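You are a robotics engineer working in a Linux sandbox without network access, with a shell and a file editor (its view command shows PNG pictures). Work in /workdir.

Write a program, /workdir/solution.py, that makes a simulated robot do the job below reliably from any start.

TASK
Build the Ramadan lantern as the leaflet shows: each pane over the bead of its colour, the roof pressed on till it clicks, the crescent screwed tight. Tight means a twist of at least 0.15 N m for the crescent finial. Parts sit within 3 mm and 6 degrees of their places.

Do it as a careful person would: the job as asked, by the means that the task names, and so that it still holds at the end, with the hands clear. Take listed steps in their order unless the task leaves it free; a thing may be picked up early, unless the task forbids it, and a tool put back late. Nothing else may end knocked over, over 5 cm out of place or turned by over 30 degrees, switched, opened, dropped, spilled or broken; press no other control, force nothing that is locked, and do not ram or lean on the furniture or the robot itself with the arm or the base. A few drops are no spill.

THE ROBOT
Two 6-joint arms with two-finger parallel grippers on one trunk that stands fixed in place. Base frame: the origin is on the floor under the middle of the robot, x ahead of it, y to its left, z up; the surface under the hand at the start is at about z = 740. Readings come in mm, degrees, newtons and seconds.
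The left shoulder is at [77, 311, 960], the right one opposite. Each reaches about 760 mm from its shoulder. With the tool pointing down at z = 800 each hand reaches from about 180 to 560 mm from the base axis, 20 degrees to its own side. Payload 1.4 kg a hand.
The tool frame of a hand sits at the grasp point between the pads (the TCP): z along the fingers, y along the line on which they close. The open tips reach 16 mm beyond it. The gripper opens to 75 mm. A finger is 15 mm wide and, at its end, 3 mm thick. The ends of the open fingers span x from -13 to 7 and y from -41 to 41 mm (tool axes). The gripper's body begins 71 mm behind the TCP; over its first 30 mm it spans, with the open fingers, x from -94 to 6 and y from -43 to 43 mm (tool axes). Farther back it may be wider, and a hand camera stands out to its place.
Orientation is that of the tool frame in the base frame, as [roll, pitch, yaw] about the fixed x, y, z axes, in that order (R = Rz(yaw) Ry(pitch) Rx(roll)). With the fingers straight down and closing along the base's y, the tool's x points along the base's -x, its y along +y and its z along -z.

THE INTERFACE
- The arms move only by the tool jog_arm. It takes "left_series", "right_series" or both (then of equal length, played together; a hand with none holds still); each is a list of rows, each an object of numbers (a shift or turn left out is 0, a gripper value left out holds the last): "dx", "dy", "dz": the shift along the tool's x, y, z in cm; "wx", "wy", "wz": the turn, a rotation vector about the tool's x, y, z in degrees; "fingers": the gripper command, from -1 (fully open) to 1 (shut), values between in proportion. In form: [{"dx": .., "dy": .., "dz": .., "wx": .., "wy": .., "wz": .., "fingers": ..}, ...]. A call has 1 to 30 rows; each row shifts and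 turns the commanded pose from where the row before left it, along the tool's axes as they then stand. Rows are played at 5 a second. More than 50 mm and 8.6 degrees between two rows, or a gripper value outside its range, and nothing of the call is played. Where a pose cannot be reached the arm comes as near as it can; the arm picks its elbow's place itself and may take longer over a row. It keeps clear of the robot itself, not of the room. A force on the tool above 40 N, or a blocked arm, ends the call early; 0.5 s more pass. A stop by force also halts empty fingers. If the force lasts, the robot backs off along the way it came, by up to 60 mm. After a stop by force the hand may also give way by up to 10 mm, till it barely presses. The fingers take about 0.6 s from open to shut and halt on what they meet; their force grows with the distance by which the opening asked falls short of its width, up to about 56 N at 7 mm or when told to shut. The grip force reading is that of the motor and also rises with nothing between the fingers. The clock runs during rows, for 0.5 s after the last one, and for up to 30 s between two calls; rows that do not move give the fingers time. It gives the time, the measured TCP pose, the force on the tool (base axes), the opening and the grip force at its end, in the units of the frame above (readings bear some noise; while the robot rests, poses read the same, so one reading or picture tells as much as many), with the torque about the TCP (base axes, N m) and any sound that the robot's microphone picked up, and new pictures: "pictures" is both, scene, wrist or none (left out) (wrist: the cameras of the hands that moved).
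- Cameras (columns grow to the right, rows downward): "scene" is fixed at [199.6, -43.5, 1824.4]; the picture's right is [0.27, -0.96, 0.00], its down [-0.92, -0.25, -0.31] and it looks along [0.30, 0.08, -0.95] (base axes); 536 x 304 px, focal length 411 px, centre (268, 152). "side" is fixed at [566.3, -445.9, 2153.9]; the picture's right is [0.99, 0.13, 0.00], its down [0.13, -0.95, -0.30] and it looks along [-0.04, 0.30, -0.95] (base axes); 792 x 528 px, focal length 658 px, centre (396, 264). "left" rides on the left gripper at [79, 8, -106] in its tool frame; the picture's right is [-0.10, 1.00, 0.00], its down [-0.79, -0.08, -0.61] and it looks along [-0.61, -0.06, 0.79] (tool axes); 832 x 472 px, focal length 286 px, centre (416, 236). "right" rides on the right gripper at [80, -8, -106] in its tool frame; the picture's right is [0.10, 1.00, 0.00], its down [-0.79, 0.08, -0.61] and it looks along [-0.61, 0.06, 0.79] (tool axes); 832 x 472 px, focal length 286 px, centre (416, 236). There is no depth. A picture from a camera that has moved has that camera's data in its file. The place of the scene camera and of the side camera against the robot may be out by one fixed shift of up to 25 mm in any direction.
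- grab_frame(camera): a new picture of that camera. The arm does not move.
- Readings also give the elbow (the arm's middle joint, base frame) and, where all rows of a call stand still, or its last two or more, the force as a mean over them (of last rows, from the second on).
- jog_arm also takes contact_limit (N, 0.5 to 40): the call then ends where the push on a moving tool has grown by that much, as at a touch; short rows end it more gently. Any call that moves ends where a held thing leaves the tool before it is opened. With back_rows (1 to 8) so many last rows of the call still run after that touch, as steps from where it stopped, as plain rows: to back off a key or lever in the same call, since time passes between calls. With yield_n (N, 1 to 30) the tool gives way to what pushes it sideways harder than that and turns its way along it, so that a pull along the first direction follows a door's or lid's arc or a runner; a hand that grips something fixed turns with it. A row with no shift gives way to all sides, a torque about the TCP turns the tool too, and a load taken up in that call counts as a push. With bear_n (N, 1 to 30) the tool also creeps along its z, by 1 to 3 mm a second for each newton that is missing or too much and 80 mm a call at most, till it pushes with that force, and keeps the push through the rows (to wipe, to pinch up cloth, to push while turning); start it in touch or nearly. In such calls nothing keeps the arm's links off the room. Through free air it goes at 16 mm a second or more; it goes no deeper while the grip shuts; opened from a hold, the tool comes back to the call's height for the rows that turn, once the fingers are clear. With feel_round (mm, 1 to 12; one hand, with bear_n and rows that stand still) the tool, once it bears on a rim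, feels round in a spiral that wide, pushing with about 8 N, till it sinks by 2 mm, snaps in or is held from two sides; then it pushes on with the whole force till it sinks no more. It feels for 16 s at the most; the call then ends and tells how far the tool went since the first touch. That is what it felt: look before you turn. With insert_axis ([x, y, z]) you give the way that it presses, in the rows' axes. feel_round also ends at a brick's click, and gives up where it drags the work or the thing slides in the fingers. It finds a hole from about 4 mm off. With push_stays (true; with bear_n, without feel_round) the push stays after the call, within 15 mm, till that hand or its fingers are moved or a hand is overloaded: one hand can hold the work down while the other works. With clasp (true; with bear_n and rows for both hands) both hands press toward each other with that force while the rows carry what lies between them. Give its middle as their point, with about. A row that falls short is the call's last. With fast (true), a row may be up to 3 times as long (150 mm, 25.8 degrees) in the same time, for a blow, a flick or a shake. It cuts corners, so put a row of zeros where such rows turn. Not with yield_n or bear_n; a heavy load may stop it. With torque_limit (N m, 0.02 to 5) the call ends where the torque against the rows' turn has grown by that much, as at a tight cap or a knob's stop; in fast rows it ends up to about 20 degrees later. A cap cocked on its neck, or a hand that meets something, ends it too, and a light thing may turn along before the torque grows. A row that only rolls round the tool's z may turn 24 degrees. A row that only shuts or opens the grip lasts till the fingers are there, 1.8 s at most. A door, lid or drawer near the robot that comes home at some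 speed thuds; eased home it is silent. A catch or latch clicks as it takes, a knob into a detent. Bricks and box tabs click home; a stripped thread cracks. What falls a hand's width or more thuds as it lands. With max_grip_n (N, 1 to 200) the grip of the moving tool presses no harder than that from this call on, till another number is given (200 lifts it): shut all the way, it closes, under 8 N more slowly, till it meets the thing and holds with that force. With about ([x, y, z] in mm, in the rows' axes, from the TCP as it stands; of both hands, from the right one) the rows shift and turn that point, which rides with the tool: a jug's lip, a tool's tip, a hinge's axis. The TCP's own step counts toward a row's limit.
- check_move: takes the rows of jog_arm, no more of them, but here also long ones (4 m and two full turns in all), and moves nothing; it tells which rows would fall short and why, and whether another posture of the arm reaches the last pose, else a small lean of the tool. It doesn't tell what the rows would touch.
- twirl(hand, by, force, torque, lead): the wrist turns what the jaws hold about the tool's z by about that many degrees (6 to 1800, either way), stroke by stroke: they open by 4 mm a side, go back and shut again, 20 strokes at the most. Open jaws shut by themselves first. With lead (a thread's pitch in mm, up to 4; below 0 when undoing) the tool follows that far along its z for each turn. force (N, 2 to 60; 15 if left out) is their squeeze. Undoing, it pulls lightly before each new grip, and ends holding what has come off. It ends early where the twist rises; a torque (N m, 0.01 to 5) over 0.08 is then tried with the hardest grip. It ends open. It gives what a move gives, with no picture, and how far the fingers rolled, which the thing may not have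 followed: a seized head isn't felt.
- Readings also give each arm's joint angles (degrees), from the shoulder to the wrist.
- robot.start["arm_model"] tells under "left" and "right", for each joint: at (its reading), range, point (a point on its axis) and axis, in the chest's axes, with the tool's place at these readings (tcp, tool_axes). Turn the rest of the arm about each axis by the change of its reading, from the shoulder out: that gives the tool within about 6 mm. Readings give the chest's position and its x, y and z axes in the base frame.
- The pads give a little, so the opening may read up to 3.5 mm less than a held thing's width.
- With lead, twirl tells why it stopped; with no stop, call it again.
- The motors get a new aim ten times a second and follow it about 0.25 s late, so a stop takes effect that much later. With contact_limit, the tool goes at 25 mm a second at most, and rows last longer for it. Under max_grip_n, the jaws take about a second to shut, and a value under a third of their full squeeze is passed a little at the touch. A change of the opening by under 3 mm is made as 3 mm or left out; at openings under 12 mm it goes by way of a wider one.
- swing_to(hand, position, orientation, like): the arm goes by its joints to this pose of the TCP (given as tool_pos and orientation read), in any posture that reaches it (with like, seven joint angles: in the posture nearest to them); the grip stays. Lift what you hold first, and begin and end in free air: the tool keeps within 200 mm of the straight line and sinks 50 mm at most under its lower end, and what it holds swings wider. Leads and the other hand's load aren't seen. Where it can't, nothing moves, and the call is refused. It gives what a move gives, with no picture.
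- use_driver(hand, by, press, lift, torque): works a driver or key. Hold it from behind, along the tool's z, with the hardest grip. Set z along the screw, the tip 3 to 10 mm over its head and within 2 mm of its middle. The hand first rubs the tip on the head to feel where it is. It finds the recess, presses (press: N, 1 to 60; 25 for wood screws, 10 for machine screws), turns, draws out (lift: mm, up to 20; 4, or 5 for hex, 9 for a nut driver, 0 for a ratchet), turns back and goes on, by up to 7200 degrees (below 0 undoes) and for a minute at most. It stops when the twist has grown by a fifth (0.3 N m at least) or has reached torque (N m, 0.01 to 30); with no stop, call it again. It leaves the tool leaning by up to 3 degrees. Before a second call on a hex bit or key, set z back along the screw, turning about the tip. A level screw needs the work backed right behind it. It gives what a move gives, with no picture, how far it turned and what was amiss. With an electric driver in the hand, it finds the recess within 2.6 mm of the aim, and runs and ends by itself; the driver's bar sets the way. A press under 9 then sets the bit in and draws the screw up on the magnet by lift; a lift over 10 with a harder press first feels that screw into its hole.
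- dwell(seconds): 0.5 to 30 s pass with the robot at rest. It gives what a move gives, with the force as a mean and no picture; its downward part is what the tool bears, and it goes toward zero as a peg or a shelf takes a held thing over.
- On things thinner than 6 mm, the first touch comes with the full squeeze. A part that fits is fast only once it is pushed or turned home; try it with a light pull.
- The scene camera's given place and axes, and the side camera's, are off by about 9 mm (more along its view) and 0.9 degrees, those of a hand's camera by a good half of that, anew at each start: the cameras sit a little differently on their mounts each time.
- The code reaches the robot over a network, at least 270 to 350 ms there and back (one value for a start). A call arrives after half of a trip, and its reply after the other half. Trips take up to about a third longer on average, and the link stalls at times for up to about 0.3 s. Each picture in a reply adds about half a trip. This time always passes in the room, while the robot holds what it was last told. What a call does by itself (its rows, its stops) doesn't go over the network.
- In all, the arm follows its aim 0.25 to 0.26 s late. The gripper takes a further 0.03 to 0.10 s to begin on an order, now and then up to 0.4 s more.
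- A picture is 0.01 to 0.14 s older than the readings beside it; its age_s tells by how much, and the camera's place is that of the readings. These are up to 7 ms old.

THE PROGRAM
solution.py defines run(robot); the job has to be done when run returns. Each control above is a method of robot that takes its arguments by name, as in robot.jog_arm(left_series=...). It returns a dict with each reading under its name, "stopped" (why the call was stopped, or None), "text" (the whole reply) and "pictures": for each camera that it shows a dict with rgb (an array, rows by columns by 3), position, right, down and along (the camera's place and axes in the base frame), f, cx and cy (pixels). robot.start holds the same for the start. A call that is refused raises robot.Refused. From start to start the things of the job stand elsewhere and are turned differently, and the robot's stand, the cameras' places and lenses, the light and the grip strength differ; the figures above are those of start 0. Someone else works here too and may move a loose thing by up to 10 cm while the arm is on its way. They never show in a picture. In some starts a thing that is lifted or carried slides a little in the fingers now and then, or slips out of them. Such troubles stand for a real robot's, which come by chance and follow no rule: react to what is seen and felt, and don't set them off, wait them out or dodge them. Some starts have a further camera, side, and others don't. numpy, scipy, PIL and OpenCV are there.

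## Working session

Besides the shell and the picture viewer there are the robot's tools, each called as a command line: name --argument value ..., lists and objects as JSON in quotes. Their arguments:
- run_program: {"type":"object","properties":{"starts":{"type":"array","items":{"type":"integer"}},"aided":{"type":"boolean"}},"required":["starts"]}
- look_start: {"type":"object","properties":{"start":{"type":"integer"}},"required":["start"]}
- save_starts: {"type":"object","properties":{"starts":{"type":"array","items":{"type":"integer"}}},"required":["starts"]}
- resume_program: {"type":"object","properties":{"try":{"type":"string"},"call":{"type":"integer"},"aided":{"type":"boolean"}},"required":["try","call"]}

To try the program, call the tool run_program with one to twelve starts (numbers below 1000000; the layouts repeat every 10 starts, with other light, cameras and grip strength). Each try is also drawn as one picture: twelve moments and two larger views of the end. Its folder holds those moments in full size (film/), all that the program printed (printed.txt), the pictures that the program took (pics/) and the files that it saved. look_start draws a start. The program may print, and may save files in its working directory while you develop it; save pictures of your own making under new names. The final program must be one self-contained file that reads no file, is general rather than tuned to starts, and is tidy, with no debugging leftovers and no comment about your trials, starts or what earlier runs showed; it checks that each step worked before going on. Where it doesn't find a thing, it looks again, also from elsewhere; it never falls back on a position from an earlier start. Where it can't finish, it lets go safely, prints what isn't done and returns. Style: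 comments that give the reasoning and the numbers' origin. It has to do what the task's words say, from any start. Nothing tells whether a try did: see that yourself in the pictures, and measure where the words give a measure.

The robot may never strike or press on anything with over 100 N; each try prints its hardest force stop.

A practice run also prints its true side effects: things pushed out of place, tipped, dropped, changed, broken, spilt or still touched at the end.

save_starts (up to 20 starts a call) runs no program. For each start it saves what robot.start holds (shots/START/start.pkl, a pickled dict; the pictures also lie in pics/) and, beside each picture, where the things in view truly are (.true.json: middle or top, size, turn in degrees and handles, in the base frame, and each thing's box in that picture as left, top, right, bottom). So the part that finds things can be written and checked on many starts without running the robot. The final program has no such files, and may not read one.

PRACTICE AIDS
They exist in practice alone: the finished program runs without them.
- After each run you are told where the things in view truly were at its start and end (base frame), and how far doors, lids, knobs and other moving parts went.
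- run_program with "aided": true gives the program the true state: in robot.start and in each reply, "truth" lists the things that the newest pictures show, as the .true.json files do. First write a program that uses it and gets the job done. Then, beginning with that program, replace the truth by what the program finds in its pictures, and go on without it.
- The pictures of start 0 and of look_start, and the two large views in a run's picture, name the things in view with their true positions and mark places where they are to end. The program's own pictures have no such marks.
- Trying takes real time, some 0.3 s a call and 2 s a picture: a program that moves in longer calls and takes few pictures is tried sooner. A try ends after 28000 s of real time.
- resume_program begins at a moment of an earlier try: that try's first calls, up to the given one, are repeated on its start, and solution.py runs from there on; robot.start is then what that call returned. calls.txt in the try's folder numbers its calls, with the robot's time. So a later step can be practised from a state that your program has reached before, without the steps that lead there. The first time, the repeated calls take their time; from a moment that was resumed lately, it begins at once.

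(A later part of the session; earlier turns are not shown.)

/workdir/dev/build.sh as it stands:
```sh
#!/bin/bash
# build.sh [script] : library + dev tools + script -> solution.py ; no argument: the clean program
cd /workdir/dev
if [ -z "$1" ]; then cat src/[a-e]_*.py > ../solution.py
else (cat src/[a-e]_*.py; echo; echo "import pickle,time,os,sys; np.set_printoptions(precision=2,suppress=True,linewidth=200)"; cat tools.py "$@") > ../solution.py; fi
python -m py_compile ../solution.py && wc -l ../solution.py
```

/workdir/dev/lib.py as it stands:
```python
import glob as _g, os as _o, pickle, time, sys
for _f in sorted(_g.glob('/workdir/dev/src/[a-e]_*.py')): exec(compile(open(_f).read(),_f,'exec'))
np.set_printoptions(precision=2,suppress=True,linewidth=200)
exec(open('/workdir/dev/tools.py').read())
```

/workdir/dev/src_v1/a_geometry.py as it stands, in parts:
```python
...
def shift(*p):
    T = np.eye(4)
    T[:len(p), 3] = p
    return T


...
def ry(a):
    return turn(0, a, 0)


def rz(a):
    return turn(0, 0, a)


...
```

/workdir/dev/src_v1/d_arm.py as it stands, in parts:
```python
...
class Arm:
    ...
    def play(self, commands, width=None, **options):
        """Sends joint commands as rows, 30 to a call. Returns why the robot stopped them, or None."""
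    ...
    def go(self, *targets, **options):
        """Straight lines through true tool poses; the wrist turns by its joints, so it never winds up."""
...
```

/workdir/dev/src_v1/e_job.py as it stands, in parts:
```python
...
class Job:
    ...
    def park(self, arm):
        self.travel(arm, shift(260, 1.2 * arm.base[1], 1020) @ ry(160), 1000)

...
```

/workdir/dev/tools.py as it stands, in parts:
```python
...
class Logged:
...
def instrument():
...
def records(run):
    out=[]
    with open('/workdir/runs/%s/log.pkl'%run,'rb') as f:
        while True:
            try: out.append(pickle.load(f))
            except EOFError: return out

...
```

```bash
cd /workdir/dev && cat > a5.py <<'E'
from lib import *
A=[[r for r in records('022_start%d'%s) if r['kind']=='play'] for s in (103,104)]
for r,t in zip(*A):
    print(r['command'][:3]-A[0][0]['command'][:3],r['q']-A[0][0]['q'],'|',t['q']-A[1][0]['q'])
print(A[0][0]['command']-A[0][0]['q'],A[1][0]['command']-A[1][0]['q'])
E
python a5.py
```

```text
[0. 0. 0.] [0. 0. 0. 0. 0. 0.] | [0. 0. 0. 0. 0. 0.]
[ 0.15  0.15 -0.15] [ 0.01 -0.02  0.02 -0.   -0.    0.01] | [ 0.09  0.21 -0.1  -0.1   0.06  0.08]
[ 0.3  0.3 -0.3] [ 0.01 -0.02  0.02 -0.   -0.    0.01] | [ 0.08  0.28 -0.15 -0.11  0.07  0.07]
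[ 0.45  0.45 -0.45] [ 0.02  0.04 -0.03 -0.02 -0.01  0.02] | [ 0.08  0.35 -0.14 -0.29  0.09  0.08]
[ 0.6  0.6 -0.6] [-0.04  0.09 -0.07  0.02  0.11 -0.04] | [ 0.25  0.56 -0.12 -0.53  0.06  0.14]
[ 0.75  0.75 -0.75] [-0.03  0.06 -0.04 -0.    0.07  0.07] | [ 0.27  0.89 -0.22 -0.67  0.03  0.16]
[ 0.9  0.9 -0.9] [ 0.05  0.14 -0.09 -0.05  0.04  0.14] | [ 0.4   0.81 -0.22 -0.68  0.09  0.28]
[ 1.05  1.05 -1.05] [ 0.05  0.14 -0.09 -0.05  0.04  0.14] | [ 0.68  0.87 -0.3  -0.88 -0.03  0.02]
[ 1.2  1.2 -1.2] [ 0.07  0.26 -0.31  0.26  0.03  0.05] | [ 0.88  0.86 -0.22 -1.15  0.02  0.03]
[ 1.35  1.35 -1.35] [ 0.12  0.24 -0.29  0.23 -0.02  0.19] | [ 1.09  1.05 -0.33 -1.12  0.01  0.21]
[ 1.5  1.5 -1.5] [ 0.11  0.29 -0.32  0.22 -0.02  0.18] | [ 1.1   1.11 -0.54 -1.17  0.09  0.15]
[ 1.35  1.35 -1.35] [ 0.08  0.31 -0.36  0.25 -0.01  0.15] | [ 1.02  1.27 -0.64 -1.13  0.06  0.16]
[ 1.2  1.2 -1.2] [ 0.07  0.3  -0.35  0.25 -0.    0.14] | [ 0.95  1.26 -0.65 -1.11  0.04  0.19]
[ 1.05  1.05 -1.05] [ 0.04  0.31 -0.37  0.27  0.04  0.01] | [ 0.95  1.18 -0.61 -1.18  0.06  0.2 ]
[ 0.9  0.9 -0.9] [-0.1   0.33 -0.39  0.25  0.37 -0.02] | [ 0.92  1.16 -0.62 -1.16 -0.05  0.44]
[ 0.75  0.75 -0.75] [-0.17  0.34 -0.42  0.3   0.42 -0.18] | [ 0.82  1.14 -0.55 -1.22 -0.05  0.44]
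[ 0.6  0.6 -0.6] [-0.26  0.36 -0.45  0.35  0.59 -0.36] | [ 0.52  1.05 -0.49 -1.18 -0.01  0.35]
[ 0.45  0.45 -0.45] [-0.35  0.24 -0.27  0.23  0.74 -0.45] | [ 0.25  1.12 -0.6  -1.12  0.07  0.19]
[ 0.3  0.3 -0.3] [-0.44  0.24 -0.27  0.28  0.9  -0.63] | [ 0.07  1.12 -0.52 -1.11 -0.02  0.12]
[ 0.15  0.15 -0.15] [-0.49  0.21 -0.26  0.3   0.95 -0.49] | [ 0.06  1.06 -0.33 -1.15 -0.02  0.28]
[ 0. -0.  0.] [-0.54  0.2  -0.29  0.34  0.93 -0.45] | [ 0.02  1.   -0.32 -1.1  -0.05  0.33]
[-0.15 -0.15  0.15] [-1.22  0.26 -0.39  0.85  1.13 -0.75] | [-0.21  0.97 -0.35 -0.94 -0.05  0.29]
[-0.3 -0.3  0.3] [-1.26  0.01 -0.05  0.55  1.09 -0.76] | [-0.29  0.86 -0.19 -0.98 -0.06  0.31]
[-0.45 -0.45  0.45] [-1.3  -0.16  0.31  0.18  1.19 -0.88] | [-0.51  0.74 -0.15 -0.6  -0.06  0.36]
[-0.6 -0.6  0.6] [-1.41 -0.21  0.39  0.1   1.34 -0.98] | [-0.78  0.59 -0.13 -0.56 -0.01  0.3 ]
[-0.75 -0.75  0.75] [-1.42 -0.3   0.47  0.11  1.35 -0.99] | [-1.09  0.37  0.09 -0.54  0.07  0.11]
[-0.9 -0.9  0.9] [-1.52 -0.21  0.37  0.17  1.54 -1.  ] | [-1.22  0.31  0.2  -0.62 -0.01  0.08]
[-0.6 -0.6  0.6] [-1.46 -0.24  0.42  0.14  1.52 -0.94] | [-1.03  0.31  0.23 -0.65 -0.05  0.17]
[-0.3 -0.3  0.3] [-1.42 -0.16  0.34  0.23  1.48 -0.92] | [-0.94  0.33  0.25 -0.69 -0.04  0.16]
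[ 0. -0.  0.] [-1.41 -0.2   0.35  0.28  1.54 -0.81] | [-0.72  0.33 -0.04 -0.69  0.05  0.11]
[ 0.3  0.3 -0.3] [-1.33 -0.25  0.43  0.18  1.35 -0.54] | [-0.48  0.4  -0.33 -0.59 -0.04  0.16]
[ 0.6  0.6 -0.6] [-1.19 -0.2   0.37  0.15  1.27 -0.32] | [-0.21  0.52 -0.63 -0.5   0.04  0.05]
[ 0.9  0.9 -0.9] [-1.18 -0.14  0.26  0.3   1.3  -0.22] | [ 0.18  1.06 -1.23 -0.44  0.04  0.04]
[ 1.2  1.2 -1.2] [-1.19 -0.12  0.24  0.3   1.31 -0.23] | [ 0.65  1.15 -1.33 -0.53  0.03  0.11]
[ 1.5  1.5 -1.5] [-0.87  0.19 -0.17  0.8   0.42 -0.05] | [ 0.96  1.53 -1.59 -0.46 -0.02  0.11]
[ 0.9  0.9 -0.9] [-0.99  0.11 -0.15  0.79  0.54 -0.06] | [ 0.65  1.37 -1.4  -0.57  0.06  0.2 ]
[ 0.3  0.3 -0.3] [-1.19  0.08 -0.15  0.81  0.86 -0.35] | [-0.    1.32 -1.35 -0.48  0.07  0.14]
[-0.3 -0.3  0.3] [-1.51 -0.36  0.35  0.55  1.23 -0.64] | [-0.44  0.87 -0.8  -0.49 -0.02  0.28]
[-0.9 -0.9  0.9] [-2.15 -0.84  0.9   0.44  1.75 -1.14] | [-1.07  0.48 -0.47 -0.33 -0.07  0.33]
[-0.9 -0.9  0.9] [-2.16 -0.89  0.94  0.44  1.76 -1.15] | [-1.09  0.44 -0.4  -0.36 -0.07  0.32]
[-2.27  3.57 -3.66 -4.22 -2.15  0.91] [-0.26  0.56 -0.36 -0.62 -0.04  0.27]
```

```bash
cd /workdir/dev && cat > x_step.py <<'E'
def run(robot):
    instrument(); R=Logged(robot); job=Job(R); a=job.left; job.park(job.right)
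    a.go(shift(290,0,975)@rz(-40)@ry(155))
    for d in [0]*4+[.15]*10+[0]*3+[-.15]*14+[.01]*4+[.4]*5+[-.4]*5:
        a.play(list(np.linspace(a.command,a.command+d*np.array([1,1,-1,0,0,0]),4)[1:]))
E
./build.sh x_step.py
```

```text
1035 ../solution.py
```

run_program --starts '[103,104]' --aided true

```text
start 103: the program ran to its end; ended at 75 s after 47 calls; force stops 0; side effects: none; picture: runs/023_start103/film.png
truly, at the start (base frame, mm): lantern frame middle [564.0, -31.0, 804.0], turned -11.0 degrees; tall wax candle middle [406.0, 275.0, 795.0], turned -80.0 degrees; red pane middle [470.0, 286.0, 803.0], turned -80.0 degrees; green pane middle [457.0, 361.0, 803.0], turned -80.0 degrees; blue pane middle [483.0, 212.0, 803.0], turned -80.0 degrees; red pane middle [529.0, 374.0, 803.0], turned -80.0 degrees; green pane middle [555.0, 224.0, 803.0], turned -80.0 degrees; blue pane middle [542.0, 299.0, 803.0], turned -80.0 degrees; copper dome middle [515.0, -321.0, 773.0], turned -173.0 degrees; lantern roof middle [401.0, -477.0, 803.0], turned -64.0 degrees; crescent finial middle [378.0, -323.0, 753.0], turned 56.0 degrees; pane board middle [475.0, 287.0, 756.0], turned -80.0 degrees; roof board middle [485.0, -346.0, 746.0], turned -84.0 degrees
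truly, at the end (base frame, mm): lantern frame middle [564.0, -31.0, 804.0], turned -11.0 degrees; tall wax candle middle [406.0, 275.0, 795.0], turned -80.0 degrees; red pane middle [470.0, 286.0, 803.0], turned -80.0 degrees; green pane middle [457.0, 361.0, 803.0], turned -80.0 degrees; blue pane middle [483.0, 212.0, 803.0], turned -80.0 degrees; red pane middle [529.0, 374.0, 803.0], turned -80.0 degrees; green pane middle [555.0, 224.0, 803.0], turned -80.0 degrees; blue pane middle [542.0, 299.0, 803.0], turned -80.0 degrees; copper dome middle [515.0, -321.0, 773.0], turned -173.0 degrees; lantern roof middle [401.0, -477.0, 803.0], turned -64.0 degrees; crescent finial middle [378.0, -323.0, 753.0], turned 56.0 degrees; roof board middle [485.0, -346.0, 746.0], turned -84.0 degrees; pane board middle [475.0, 287.0, 756.0], turned -80.0 degrees

start 104: the program ran to its end; ended at 74 s after 47 calls; force stops 0; side effects: none; picture: runs/023_start104/film.png
truly, at the start (base frame, mm): lantern frame middle [516.0, -16.0, 804.0], turned 88.0 degrees; tall wax candle middle [412.0, 324.0, 795.0], turned -85.0 degrees; red pane middle [477.0, 330.0, 803.0], turned -85.0 degrees; green pane middle [470.0, 406.0, 803.0], turned -85.0 degrees; blue pane middle [483.0, 254.0, 803.0], turned -85.0 degrees; red pane middle [543.0, 412.0, 803.0], turned -85.0 degrees; green pane middle [556.0, 261.0, 803.0], turned -85.0 degrees; blue pane middle [549.0, 336.0, 803.0], turned -85.0 degrees; copper dome middle [518.0, -421.0, 773.0], turned -132.0 degrees; lantern roof middle [396.0, -270.0, 808.0], turned -59.0 degrees; crescent finial middle [384.0, -438.0, 749.0], turned -109.0 degrees; roof board middle [485.0, -300.0, 746.0], turned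 -90.0 degrees; pane board middle [482.0, 331.0, 756.0], turned -85.0 degrees
truly, at the end (base frame, mm): lantern frame middle [516.0, -16.0, 804.0], turned 88.0 degrees; tall wax candle middle [412.0, 324.0, 795.0], turned -85.0 degrees; red pane middle [477.0, 330.0, 803.0], turned -85.0 degrees; green pane middle [470.0, 406.0, 803.0], turned -85.0 degrees; blue pane middle [483.0, 254.0, 803.0], turned -85.0 degrees; red pane middle [543.0, 412.0, 803.0], turned -85.0 degrees; green pane middle [556.0, 261.0, 803.0], turned -85.0 degrees; blue pane middle [549.0, 336.0, 803.0], turned -85.0 degrees; copper dome middle [518.0, -421.0, 773.0], turned -132.0 degrees; lantern roof middle [396.0, -270.0, 808.0], turned -59.0 degrees; crescent finial middle [384.0, -438.0, 749.0], turned -109.0 degrees; roof board middle [485.0, -300.0, 746.0], turned -90.0 degrees; pane board middle [482.0, 331.0, 756.0], turned -85.0 degrees
```

```bash
cd /workdir/dev && cat > a5.py <<'E'
from lib import *
A=[[r for r in records('023_start%d'%s) if r['kind']=='play' and r['side']=='left'] for s in (103,104)]
for r,t in zip(*A):
    print('%5.2f'%(r['command'][0]-A[0][0]['command'][0]),r['q']-A[0][0]['q'],'|',t['q']-A[1][0]['q'])
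print(A[0][0]['command']-A[0][0]['q'],A[1][0]['command']-A[1][0]['q'])
E
python a5.py
```

```text
 0.00 [0. 0. 0. 0. 0. 0.] | [0. 0. 0. 0. 0. 0.]
-0.00 [ 0.02 -0.02 -0.   -0.01 -0.11  0.02] | [ 0.03 -0.06  0.05 -0.11 -0.09  0.04]
-0.00 [ 0.01  0.   -0.02 -0.   -0.1   0.01] | [ 0.02 -0.04  0.01 -0.09 -0.08  0.03]
-0.00 [ 0.01  0.01 -0.06  0.01 -0.14  0.1 ] | [ 0.02 -0.03 -0.   -0.1  -0.12  0.12]
-0.00 [ 0.    0.03 -0.08  0.02 -0.14  0.1 ] | [ 0.01 -0.01 -0.05 -0.07 -0.12  0.11]
 0.15 [ 0.07  0.39 -0.24  0.04 -0.07  0.05] | [ 0.02 -0.   -0.08 -0.04 -0.13  0.12]
 0.30 [-0.01  0.43 -0.17 -0.16 -0.02 -0.02] | [ 0.08  0.02 -0.05 -0.2  -0.09  0.1 ]
 0.45 [ 0.16  0.63 -0.24 -0.31 -0.14  0.05] | [ 0.11  0.01 -0.06 -0.79 -0.07  0.18]
 0.60 [ 0.39  0.72 -0.34 -0.38 -0.49  0.17] | [ 0.37  0.04 -0.07 -0.74 -0.26  0.32]
 0.75 [ 0.37  1.06 -0.73 -0.41 -0.38 -0.02] | [ 0.45  0.26 -0.04 -0.77 -0.19  0.28]
 0.90 [ 0.42  1.08 -0.76 -0.41 -0.4   0.03] | [ 0.45  0.34 -0.03 -0.75 -0.13  0.09]
 1.05 [ 0.82  1.04 -0.68 -0.45 -0.4   0.03] | [ 0.65  0.29  0.03 -0.86 -0.11  0.1 ]
 1.20 [ 0.95  1.37 -0.79 -0.37 -0.42  0.12] | [ 0.75  0.58 -0.12 -0.82 -0.2   0.17]
 1.35 [ 1.09  1.35 -0.73 -0.71 -0.43  0.09] | [ 1.04  0.67 -0.24 -0.76 -0.14  0.26]
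 1.50 [ 1.32  1.32 -0.7  -0.83 -0.46  0.22] | [ 1.12  0.95 -0.47 -0.8  -0.04  0.05]
 1.50 [ 1.33  1.34 -0.74 -0.8  -0.47  0.23] | [ 1.12  0.98 -0.51 -0.79 -0.04  0.05]
 1.50 [ 1.33  1.35 -0.76 -0.79 -0.43  0.14] | [ 1.12  0.98 -0.53 -0.77 -0.04  0.05]
 1.50 [ 1.33  1.35 -0.76 -0.79 -0.43  0.14] | [ 1.12  1.01 -0.57 -0.76 -0.04  0.05]
 1.35 [ 1.3   1.36 -0.79 -0.77 -0.45  0.2 ] | [ 1.08  1.01 -0.59 -0.74 -0.07  0.11]
 1.20 [ 1.13  1.37 -0.83 -0.74 -0.43  0.14] | [ 0.95  0.95 -0.49 -0.87 -0.03  0.08]
 1.05 [ 1.08  1.37 -0.82 -0.74 -0.4   0.09] | [ 0.88  0.96 -0.55 -0.85 -0.14  0.11]
 0.90 [ 0.98  1.4  -0.87 -0.72 -0.36 -0.  ] | [ 0.86  0.95 -0.53 -0.86 -0.14  0.1 ]
 0.75 [ 0.89  1.37 -0.85 -0.71 -0.41  0.1 ] | [ 0.79  0.88 -0.43 -0.91 -0.19  0.22]
 0.60 [ 0.63  1.36 -0.83 -0.71 -0.38  0.04] | [ 0.5   0.88 -0.5  -0.83 -0.15  0.13]
 0.45 [ 0.63  1.35 -0.8  -0.74 -0.43  0.14] | [ 0.16  0.83 -0.46 -0.8  -0.09  0.01]
 0.30 [ 0.55  1.33 -0.8  -0.73 -0.43  0.15] | [ 0.08  0.87 -0.44 -0.75 -0.07  0.11]
 0.15 [ 0.32  1.39 -0.88 -0.69 -0.32  0.12] | [ 0.05  0.82 -0.25 -0.8  -0.12  0.16]
 0.00 [ 0.02  1.29 -0.48 -0.69 -0.42  0.19] | [-0.12  0.65 -0.22 -0.66 -0.13  0.18]
-0.15 [-0.16  1.3  -0.52 -0.44 -0.34  0.09] | [-0.35  0.66 -0.22 -0.57 -0.1   0.06]
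-0.30 [-0.42  1.21 -0.5  -0.26 -0.33  0.03] | [-0.39  0.39 -0.18 -0.45 -0.18  0.31]
-0.45 [-0.5   0.79 -0.21 -0.36 -0.38  0.25] | [-0.67  0.12  0.21 -0.46 -0.17  0.22]
-0.60 [-0.64  0.62 -0.18 -0.31 -0.34  0.22] | [-0.78 -0.11  0.34 -0.57 -0.12  0.23]
-0.59 [-0.63  0.6  -0.14 -0.33 -0.35  0.23] | [-0.8  -0.12  0.35 -0.57 -0.12  0.22]
-0.58 [-0.65  0.59 -0.12 -0.33 -0.34  0.22] | [-0.8  -0.12  0.35 -0.57 -0.12  0.22]
-0.57 [-0.66  0.57 -0.11 -0.34 -0.34  0.2 ] | [-0.8  -0.04  0.26 -0.45 -0.14  0.21]
-0.56 [-0.67  0.56 -0.09 -0.34 -0.33  0.19] | [-0.8  -0.07  0.3  -0.46 -0.14  0.2 ]
-0.16 [-0.36  0.59 -0.1  -0.37 -0.38  0.3 ] | [-0.58 -0.06  0.28 -0.46 -0.14  0.22]
 0.24 [-0.29  0.6  -0.11 -0.36 -0.38  0.09] | [-0.45 -0.02  0.33 -0.55 -0.16  0.25]
 0.64 [ 0.05  0.95 -0.86 -0.37 -0.37  0.08] | [-0.01  0.51 -0.68 -0.37 -0.17  0.23]
 1.04 [ 0.59  1.19 -1.15 -0.33 -0.39  0.11] | [ 0.43  0.77 -1.09 -0.31 -0.08  0.09]
 1.44 [ 1.03  1.41 -1.49 -0.33 -0.44  0.07] | [ 0.77  1.1  -1.29 -0.26 -0.14  0.11]
 1.04 [ 0.71  1.59 -1.89  0.21 -0.4   0.02] | [ 0.58  1.06 -1.26 -0.23 -0.1   0.03]
 0.64 [ 0.64  1.46 -1.48 -0.17 -0.39  0.05] | [ 0.42  1.01 -1.2  -0.33 -0.04  0.16]
 0.24 [ 0.12  1.53 -1.07 -0.12 -0.34 -0.11] | [ 0.02  0.94 -1.   -0.26 -0.08  0.14]
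-0.16 [-0.26  1.33 -0.67 -0.21 -0.32 -0.01] | [-0.25  0.78 -0.66 -0.27 -0.18  0.24]
-0.56 [-0.5   1.03 -0.61 -0.09 -0.38 -0.03] | [-0.95 -0.09  0.36 -0.5  -0.12  0.16]
[-0.13  0.62 -0.35 -0.46 -0.42  0.09] [-0.23  0.11 -0.07 -0.5  -0.2   0.2 ]
```

```bash
cd /workdir/runs && grep -h "STOP\|TEXT" */printed.txt | sed 's/^#[0-9]* //' | cut -c1-420 | sort | uniq -c | sort -rn | head -20; cd ../dev; python - <<'E'
from lib import *
R=[r for r in records('019_start104') if r['kind']=='call']
for r in R:
    if r['rep'].get('stopped'): print(r['rep']['text'][:1500]); print(r['rep'].keys())
E
cat ../runs/019_start104/printed.txt | cut -c1-330 | tail -32;  cat ../runs/020_start104/printed.txt | cut -c1-200 | head -24
```

```text
     41 TEXT left joints allow a turn about the tool's z of: [130.0, -110.0]
     29 TEXT right joints allow a turn about the tool's z of: [120.0, -120.0]
     25 TEXT left joints allow a turn about the tool's z of: [120.0, -120.0]
     21 TEXT left joints allow a turn about the tool's z of: [70.0, -170.0]
     16 TEXT taken
     13 TEXT left joints allow a turn about the tool's z of: [210.0, -30.0]
     12 TEXT left joints allow a turn about the tool's z of: [140.0, -100.0]
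     11 TEXT left joints allow a turn about the tool's z of: [50.0, -190.0]
     11 TEXT left joints allow a turn about the tool's z of: [190.0, -50.0]
     10 TEXT left joints allow a turn about the tool's z of: [110.0, -130.0]
      4 TEXT right joints allow a turn about the tool's z of: [90.0, -150.0]
      3 TEXT right joints allow a turn about the tool's z of: [70.0, -170.0]
      3 TEXT right joints allow a turn about the tool's z of: [150.0, -110.0]
      3 TEXT right joints allow a turn about the tool's z of: [130.0, -110.0]
      2 TEXT right joints allow a turn about the tool's z of: [30.0, -210.0]
      2 TEXT right joints allow a turn about the tool's z of: [140.0, -110.0]
      2 TEXT right joints allow a turn about the tool's z of: [110.0, -130.0]
      2 TEXT left joints allow a turn about the tool's z of: [140.0, -90.0]
      2 TEXT left joints allow a turn about the tool's z of: [110.0, -150.0]
      1 TEXT right joints allow a turn about the tool's z of: [60.0, -30.0]
time: 506.1
left_tool_pos: [231.3, 420.5, 1050.9]
left_orientation: [-179.7, 30.2, 179.9]
left_ft_force: [0.3, -0.2, -0.8]
left_wrist_torque: [0.02, -0.02, 0.04]
left_width: 0.0
left_finger_force: 30.3
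left_joint angles: [-44.0, -24.8, 0.0, 108.7, 73.6, 69.3, -40.0]
left_elbow: [-4.9, 237.0, 1200.0]
right_tool_pos: [308.9, -47.3, 977.5]
right_orientation: [179.1, 14.7, 179.5]
right_ft_force: [0.4, 0.9, 1.2]
right_wrist_torque: [0.15, -0.17, -0.08]
right_width: 23.2
right_finger_force: 38.7
right_joint angles: [45.1, 14.6, 0.0, 87.7, 66.7, 99.8, 44.5]
right_elbow: [121.0, -238.9, 1216.1]
right joints allow a turn about the tool's z of: [70.0, -170.0]
chest position: [-0.1, -0.2, 960.1]
chest axes: [[1.0, 0.0, 0.0], [0.0, 1.0, 0.0], [0.0, 0.0, 1.0]]
stopped in row 22 (right hand): the torque grew by the amount asked; the commanded pose is now the measured one
dict_keys(['stopped', 'text', 'time', 'left_tool_pos', 'left_orientation', 'left_ft_force', 'left_wrist_torque', 'left_width', 'left_finger_force', 'left_joint angles', 'left_elbow', 'right_tool_pos', 'right_orientation', 'right_ft_force', 'right_wrist_torque', 'right_width', 'right_finger_force', 'right_joint angles', 'right_elbow', "right joints allow a turn about the tool's z of", 'chest position', 'chest axes', 'stopped in row 22 (right hand)', 'truth'])
#143 0.86 152 [304.4 -47.6 738.3 | yaw 24.6 tilt 0.2]
#143 0.71 106 [1.3 -0.1 224.0 | yaw 168.0 tilt 0.4]
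#149 0 23.2 23.2 None [0.0, -0.01, -0.02] [-0.27, 0.16, 0.04] [-0.3, -0.7, 0.6] [-0.13  0.99 -0.13 -0.01  0.23  0.82] [ 1.44 -1.77  0.99] [([310.0, -51.0, 991.0], 137.0, 0), ([310.0, -51.0, 804.0], 26.0, 0)]
#153 1 23.2 23.2 None [0.02, -0.02, 0.0] [0.05, 0.09, 0.03] [-0.8, -2.2, -0.2] [ 0.23  0.7  -0.31  0.12  0.25  0.73] [ 0.62 -1.01 -2.17] [([310.0, -51.0, 990.0], -43.0, 0), ([310.0, -51.0, 804.0], 26.0, 0)]
#157 2 23.2 23.2 None [0.04, -0.09, 0.02] [-0.18, 0.11, -0.01] [0.8, -0.4, 1.2] [ 0.26  0.72 -0.33  0.18  0.28  0.8 ] [ 0.72 -1.01 -2.08] [([310.0, -51.0, 990.0], 137.0, 0), ([310.0, -51.0, 804.0], 26.0, 0)]
#162 3 23.2 23.2 None [-0.05, 0.03, 0.01] [-0.26, 0.26, 0.08] [0.3, -1.0, 0.4] [ 0.3   1.1  -0.61  0.45  0.31  1.  ] [ 0.83 -1.18 -1.42] [([310.0, -51.0, 989.0], -42.0, 0), ([310.0, -51.0, 804.0], 26.0, 0)]
#167 4 23.2 23.2 None [-0.01, 0.0, 0.01] [-0.21, 0.21, 0.02] [1.2, -0.6, 2.1] [ 0.17  0.85 -0.1  -0.1   0.38  1.05] [ 0.23 -0.5  -0.88] [([310.0, -51.0, 989.0], 138.0, 0), ([310.0, -51.0, 804.0], 26.0, 0)]
#171 5 23.2 23.2 None [-0.03, 0.03, -0.01] [0.03, -0.06, 0.03] [-1.1, -1.4, 1.2] [ 0.38  0.79 -0.29  0.04  0.03  1.13] [ 0.31 -0.79 -2.28] [([310.0, -51.0, 988.0], -42.0, 0), ([310.0, -51.0, 804.0], 26.0, 0)]
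#175 6 23.2 23.2 None [0.0, -0.02, 0.06] [-0.25, 0.29, 0.03] [1.0, -0.4, 0.7] [ 0.37  0.91 -0.33 -0.04 -0.02  0.82] [-0.16 -0.41 -1.7 ] [([309.0, -51.0, 988.0], 137.0, 0), ([310.0, -51.0, 804.0], 26.0, 0)]
#179 7 23.2 23.2 None [-0.01, 0.02, 0.03] [0.15, -0.21, 0.07] [-2.1, -3.3, 0.6] [ 0.48  0.7  -0.07 -0.29  0.13  0.94] [ 0.72 -1.11 -1.87] [([310.0, -51.0, 987.0], -43.0, 0), ([310.0, -51.0, 804.0], 26.0, 0)]
#183 8 23.2 23.2 None [0.05, -0.04, -0.01] [0.02, 0.08, 0.07] [0.0, -1.5, -0.5] [ 0.53  0.54  0.07 -0.39  0.04  0.95] [ 0.61 -0.91 -2.16] [([310.0, -51.0, 987.0], 137.0, 0), ([310.0, -51.0, 804.0], 26.0, 0)]
#190 9 23.2 23.2 None [-0.09, 0.08, -0.04] [-0.02, -0.1, 0.06] [-1.4, -3.5, 0.0] [ 0.61  1.11 -0.01 -0.36 -0.22  1.1 ] [ 0.05 -0.37  0.56] [([310.0, -51.0, 986.0], -43.0, 0), ([310.0, -51.0, 804.0], 26.0, 0)]
#194 10 23.2 23.2 None [-0.09, 0.05, -0.03] [-0.29, 0.25, 0.04] [-1.1, -1.8, 0.4] [ 0.59  1.03 -0.43 -0.04  0.01  1.06] [ 0.23 -0.81 -2.3 ] [([310.0, -51.0, 986.0], 137.0, 0), ([310.0, -51.0, 804.0], 26.0, 0)]
#198 11 23.2 23.2 None [-0.08, 0.04, 0.05] [0.02, -0.01, 0.05] [-0.2, -1.4, 0.9] [ 0.67  0.85 -0.22 -0.23 -0.23  1.22] [-0.18 -0.3  -2.28] [([310.0, -51.0, 985.0], -43.0, 0), ([310.0, -51.0, 804.0], 26.0, 0)]
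#202 STOP stopped in row 22 (right hand): the torque grew by the amount asked; the commanded pose is now the measured one
#202 12 23.2 23.2 stopped in row 22 (right hand): the torque grew by the amount asked; the commanded pose is now the measured one [-0.07, 0.09, 0.03] [0.15, -0.17, -0.08] [0.4, 0.9, 1.2] [0. 0. 0. 0. 0. 0.] [ 0.9  -0.36 -2.19] [([310.0, -51.0, 985.0], 177.0, 0), ([310.0, -51.0, 804.0], 26.0, 0)]
#202 STATE snug
#203 0 44.54 [0.11, -0.1, 0.04] [-0.   0.   0.  -0.   0.   0.6] [([310.0, -51.0, 985.0], 177.0, 0), ([310.0, -51.0, 804.0], 26.0, 0)]
#204 1 44.68 [0.08, -0.08, 0.07] [-0.05 -0.01  0.01 -0.03  0.03  1.05] [([310.0, -51.0, 985.0], 177.0, 0), ([310.0, -51.0, 804.0], 26.0, 0)]
#205 2 44.76 [-0.17, 0.15, 0.08] [-0.05  0.16 -0.18  0.13  0.05  1.58] [([310.0, -51.0, 985.0], 177.0, 0), ([310.0, -51.0, 804.0], 26.0, 0)]
#206 3 44.9 [-0.18, 0.07, 0.11] [ 0.02  0.07 -0.09  0.03  0.    2.03] [([310.0, -51.0, 985.0], 177.0, 0), ([310.0, -51.0, 804.0], 26.0, 0)]
#207 4 45.38 [-0.26, 0.1, 0.16] [ 0.03  0.12 -0.15  0.03  0.03  2.16] [([310.0, -51.0, 985.0], 176.0, 0), ([310.0, -51.0, 804.0], 26.0, 0)]
#208 5 46.01 [-0.28, 0.1, 0.17] [ 0.    0.09 -0.14 -0.07  0.14  2.13] [([310.0, -51.0, 985.0], 176.0, 0), ([310.0, -51.0, 804.0], 26.0, 0)]
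#209 6 46.6 [-0.28, 0.1, 0.17] [ 0.01  0.09 -0.1  -0.2   0.26  2.14] [([310.0, -51.0, 985.0], 175.0, 0), ([310.0, -51.0, 804.0], 26.0, 0)]
#210 7 46.97 [-0.27, 0.12, 0.16] [ 0.    0.17 -0.21 -0.1   0.34  2.36] [([310.0, -51.0, 985.0], 175.0, 0), ([310.0, -51.0, 804.0], 26.0, 0)]
#203 0 84.7 0.11 [1.2, 0.8, 0.7] [ 0.29 -0.29  1.52] 
#204 1 83.3 0.11 [0.7, 0.3, 0.3] [ 0.5  -0.44  2.03] 
#205 2 81.3 0.2 [0.4, -0.2, -0.7] [ 0.59 -0.34  1.98] [(985.0, 173.0), (804.0, 26.0)]
#206 3 79.5 0.2 [0.6, 0.8, 0.4] [ 0.75 -0.42  2.19] 
#207 4 77.6 0.25 [0.5, 0.5, -0.6] [ 0.89 -0.47  2.32] 
#208 5 75.9 0.24 [1.0, 0.0, 0.6] [ 0.92 -0.58  2.62] [(985.0, 168.0), (804.0, 26.0)]
#209 6 74.1 0.28 [0.0, 0.0, 1.0] [ 1.11 -0.64  2.85] 
#210 7 72.4 0.3 [1.0, 0.0, -0.4] [ 1.17 -0.63  3.02] 
#211 8 70.4 0.39 [0.8, 1.0, 0.9] [ 1.07 -0.55  3.01] [(985.0, 163.0), (804.0, 26.0)]
#212 9 68.5 0.32 [-0.3, -0.1, -0.1] [ 1.19 -0.66  3.09] 
#213 10 66.9 0.4 [0.2, -0.1, 0.4] [ 1.3  -0.68  3.48] 
#214 11 64.6 0.44 [-0.9, -1.7, 0.1] [ 0.99 -0.62  3.19] [(985.0, 158.0), (804.0, 26.0)]
#215 12 63.0 0.48 [0.5, -0.3, 1.0] [ 1.25 -0.67  3.64] 
#216 13 61.1 0.48 [0.4, 0.1, -0.8] [ 1.38 -0.67  3.65] 
#217 14 59.2 0.55 [0.7, 0.4, -0.7] [ 1.3 -0.6  3.7] [(985.0, 153.0), (804.0, 26.0)]
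#218 15 56.8 0.43 [-0.4, -0.4, 0.4] [ 1.18 -0.51  3.42] 
#219 16 54.9 0.39 [0.1, -1.5, 0.0] [ 1.13 -0.36  3.46] 
#220 17 52.9 0.45 [0.4, 1.3, 0.5] [ 1.48 -0.39  3.48] [(985.0, 151.0), (804.0, 24.0)]
#221 18 50.4 0.37 [-1.4, -1.0, -0.1] [ 0.94 -0.37  2.96] 
#222 19 48.3 0.31 [-0.5, 0.4, -0.4] [ 1.01 -0.44  2.89] 
#223 20 46.1 0.35 [-2.0, -1.3, -0.2] [ 0.91 -0.5   2.55] [(985.0, 150.0), (804.0, 24.0)]
#224 21 44.1 0.32 [-2.0, -1.0, -0.4] [ 1.04 -0.58  2.56] 
#225 22 42.1 0.25 [-1.3, -1.5, 0.1] [ 1.04 -0.64  2.57] 
#226 23 40.1 0.22 [-2.1, -0.4, 0.2] [ 1.22 -0.71  2.59] [(985.0, 149.0), (804.0, 24.0)]
```

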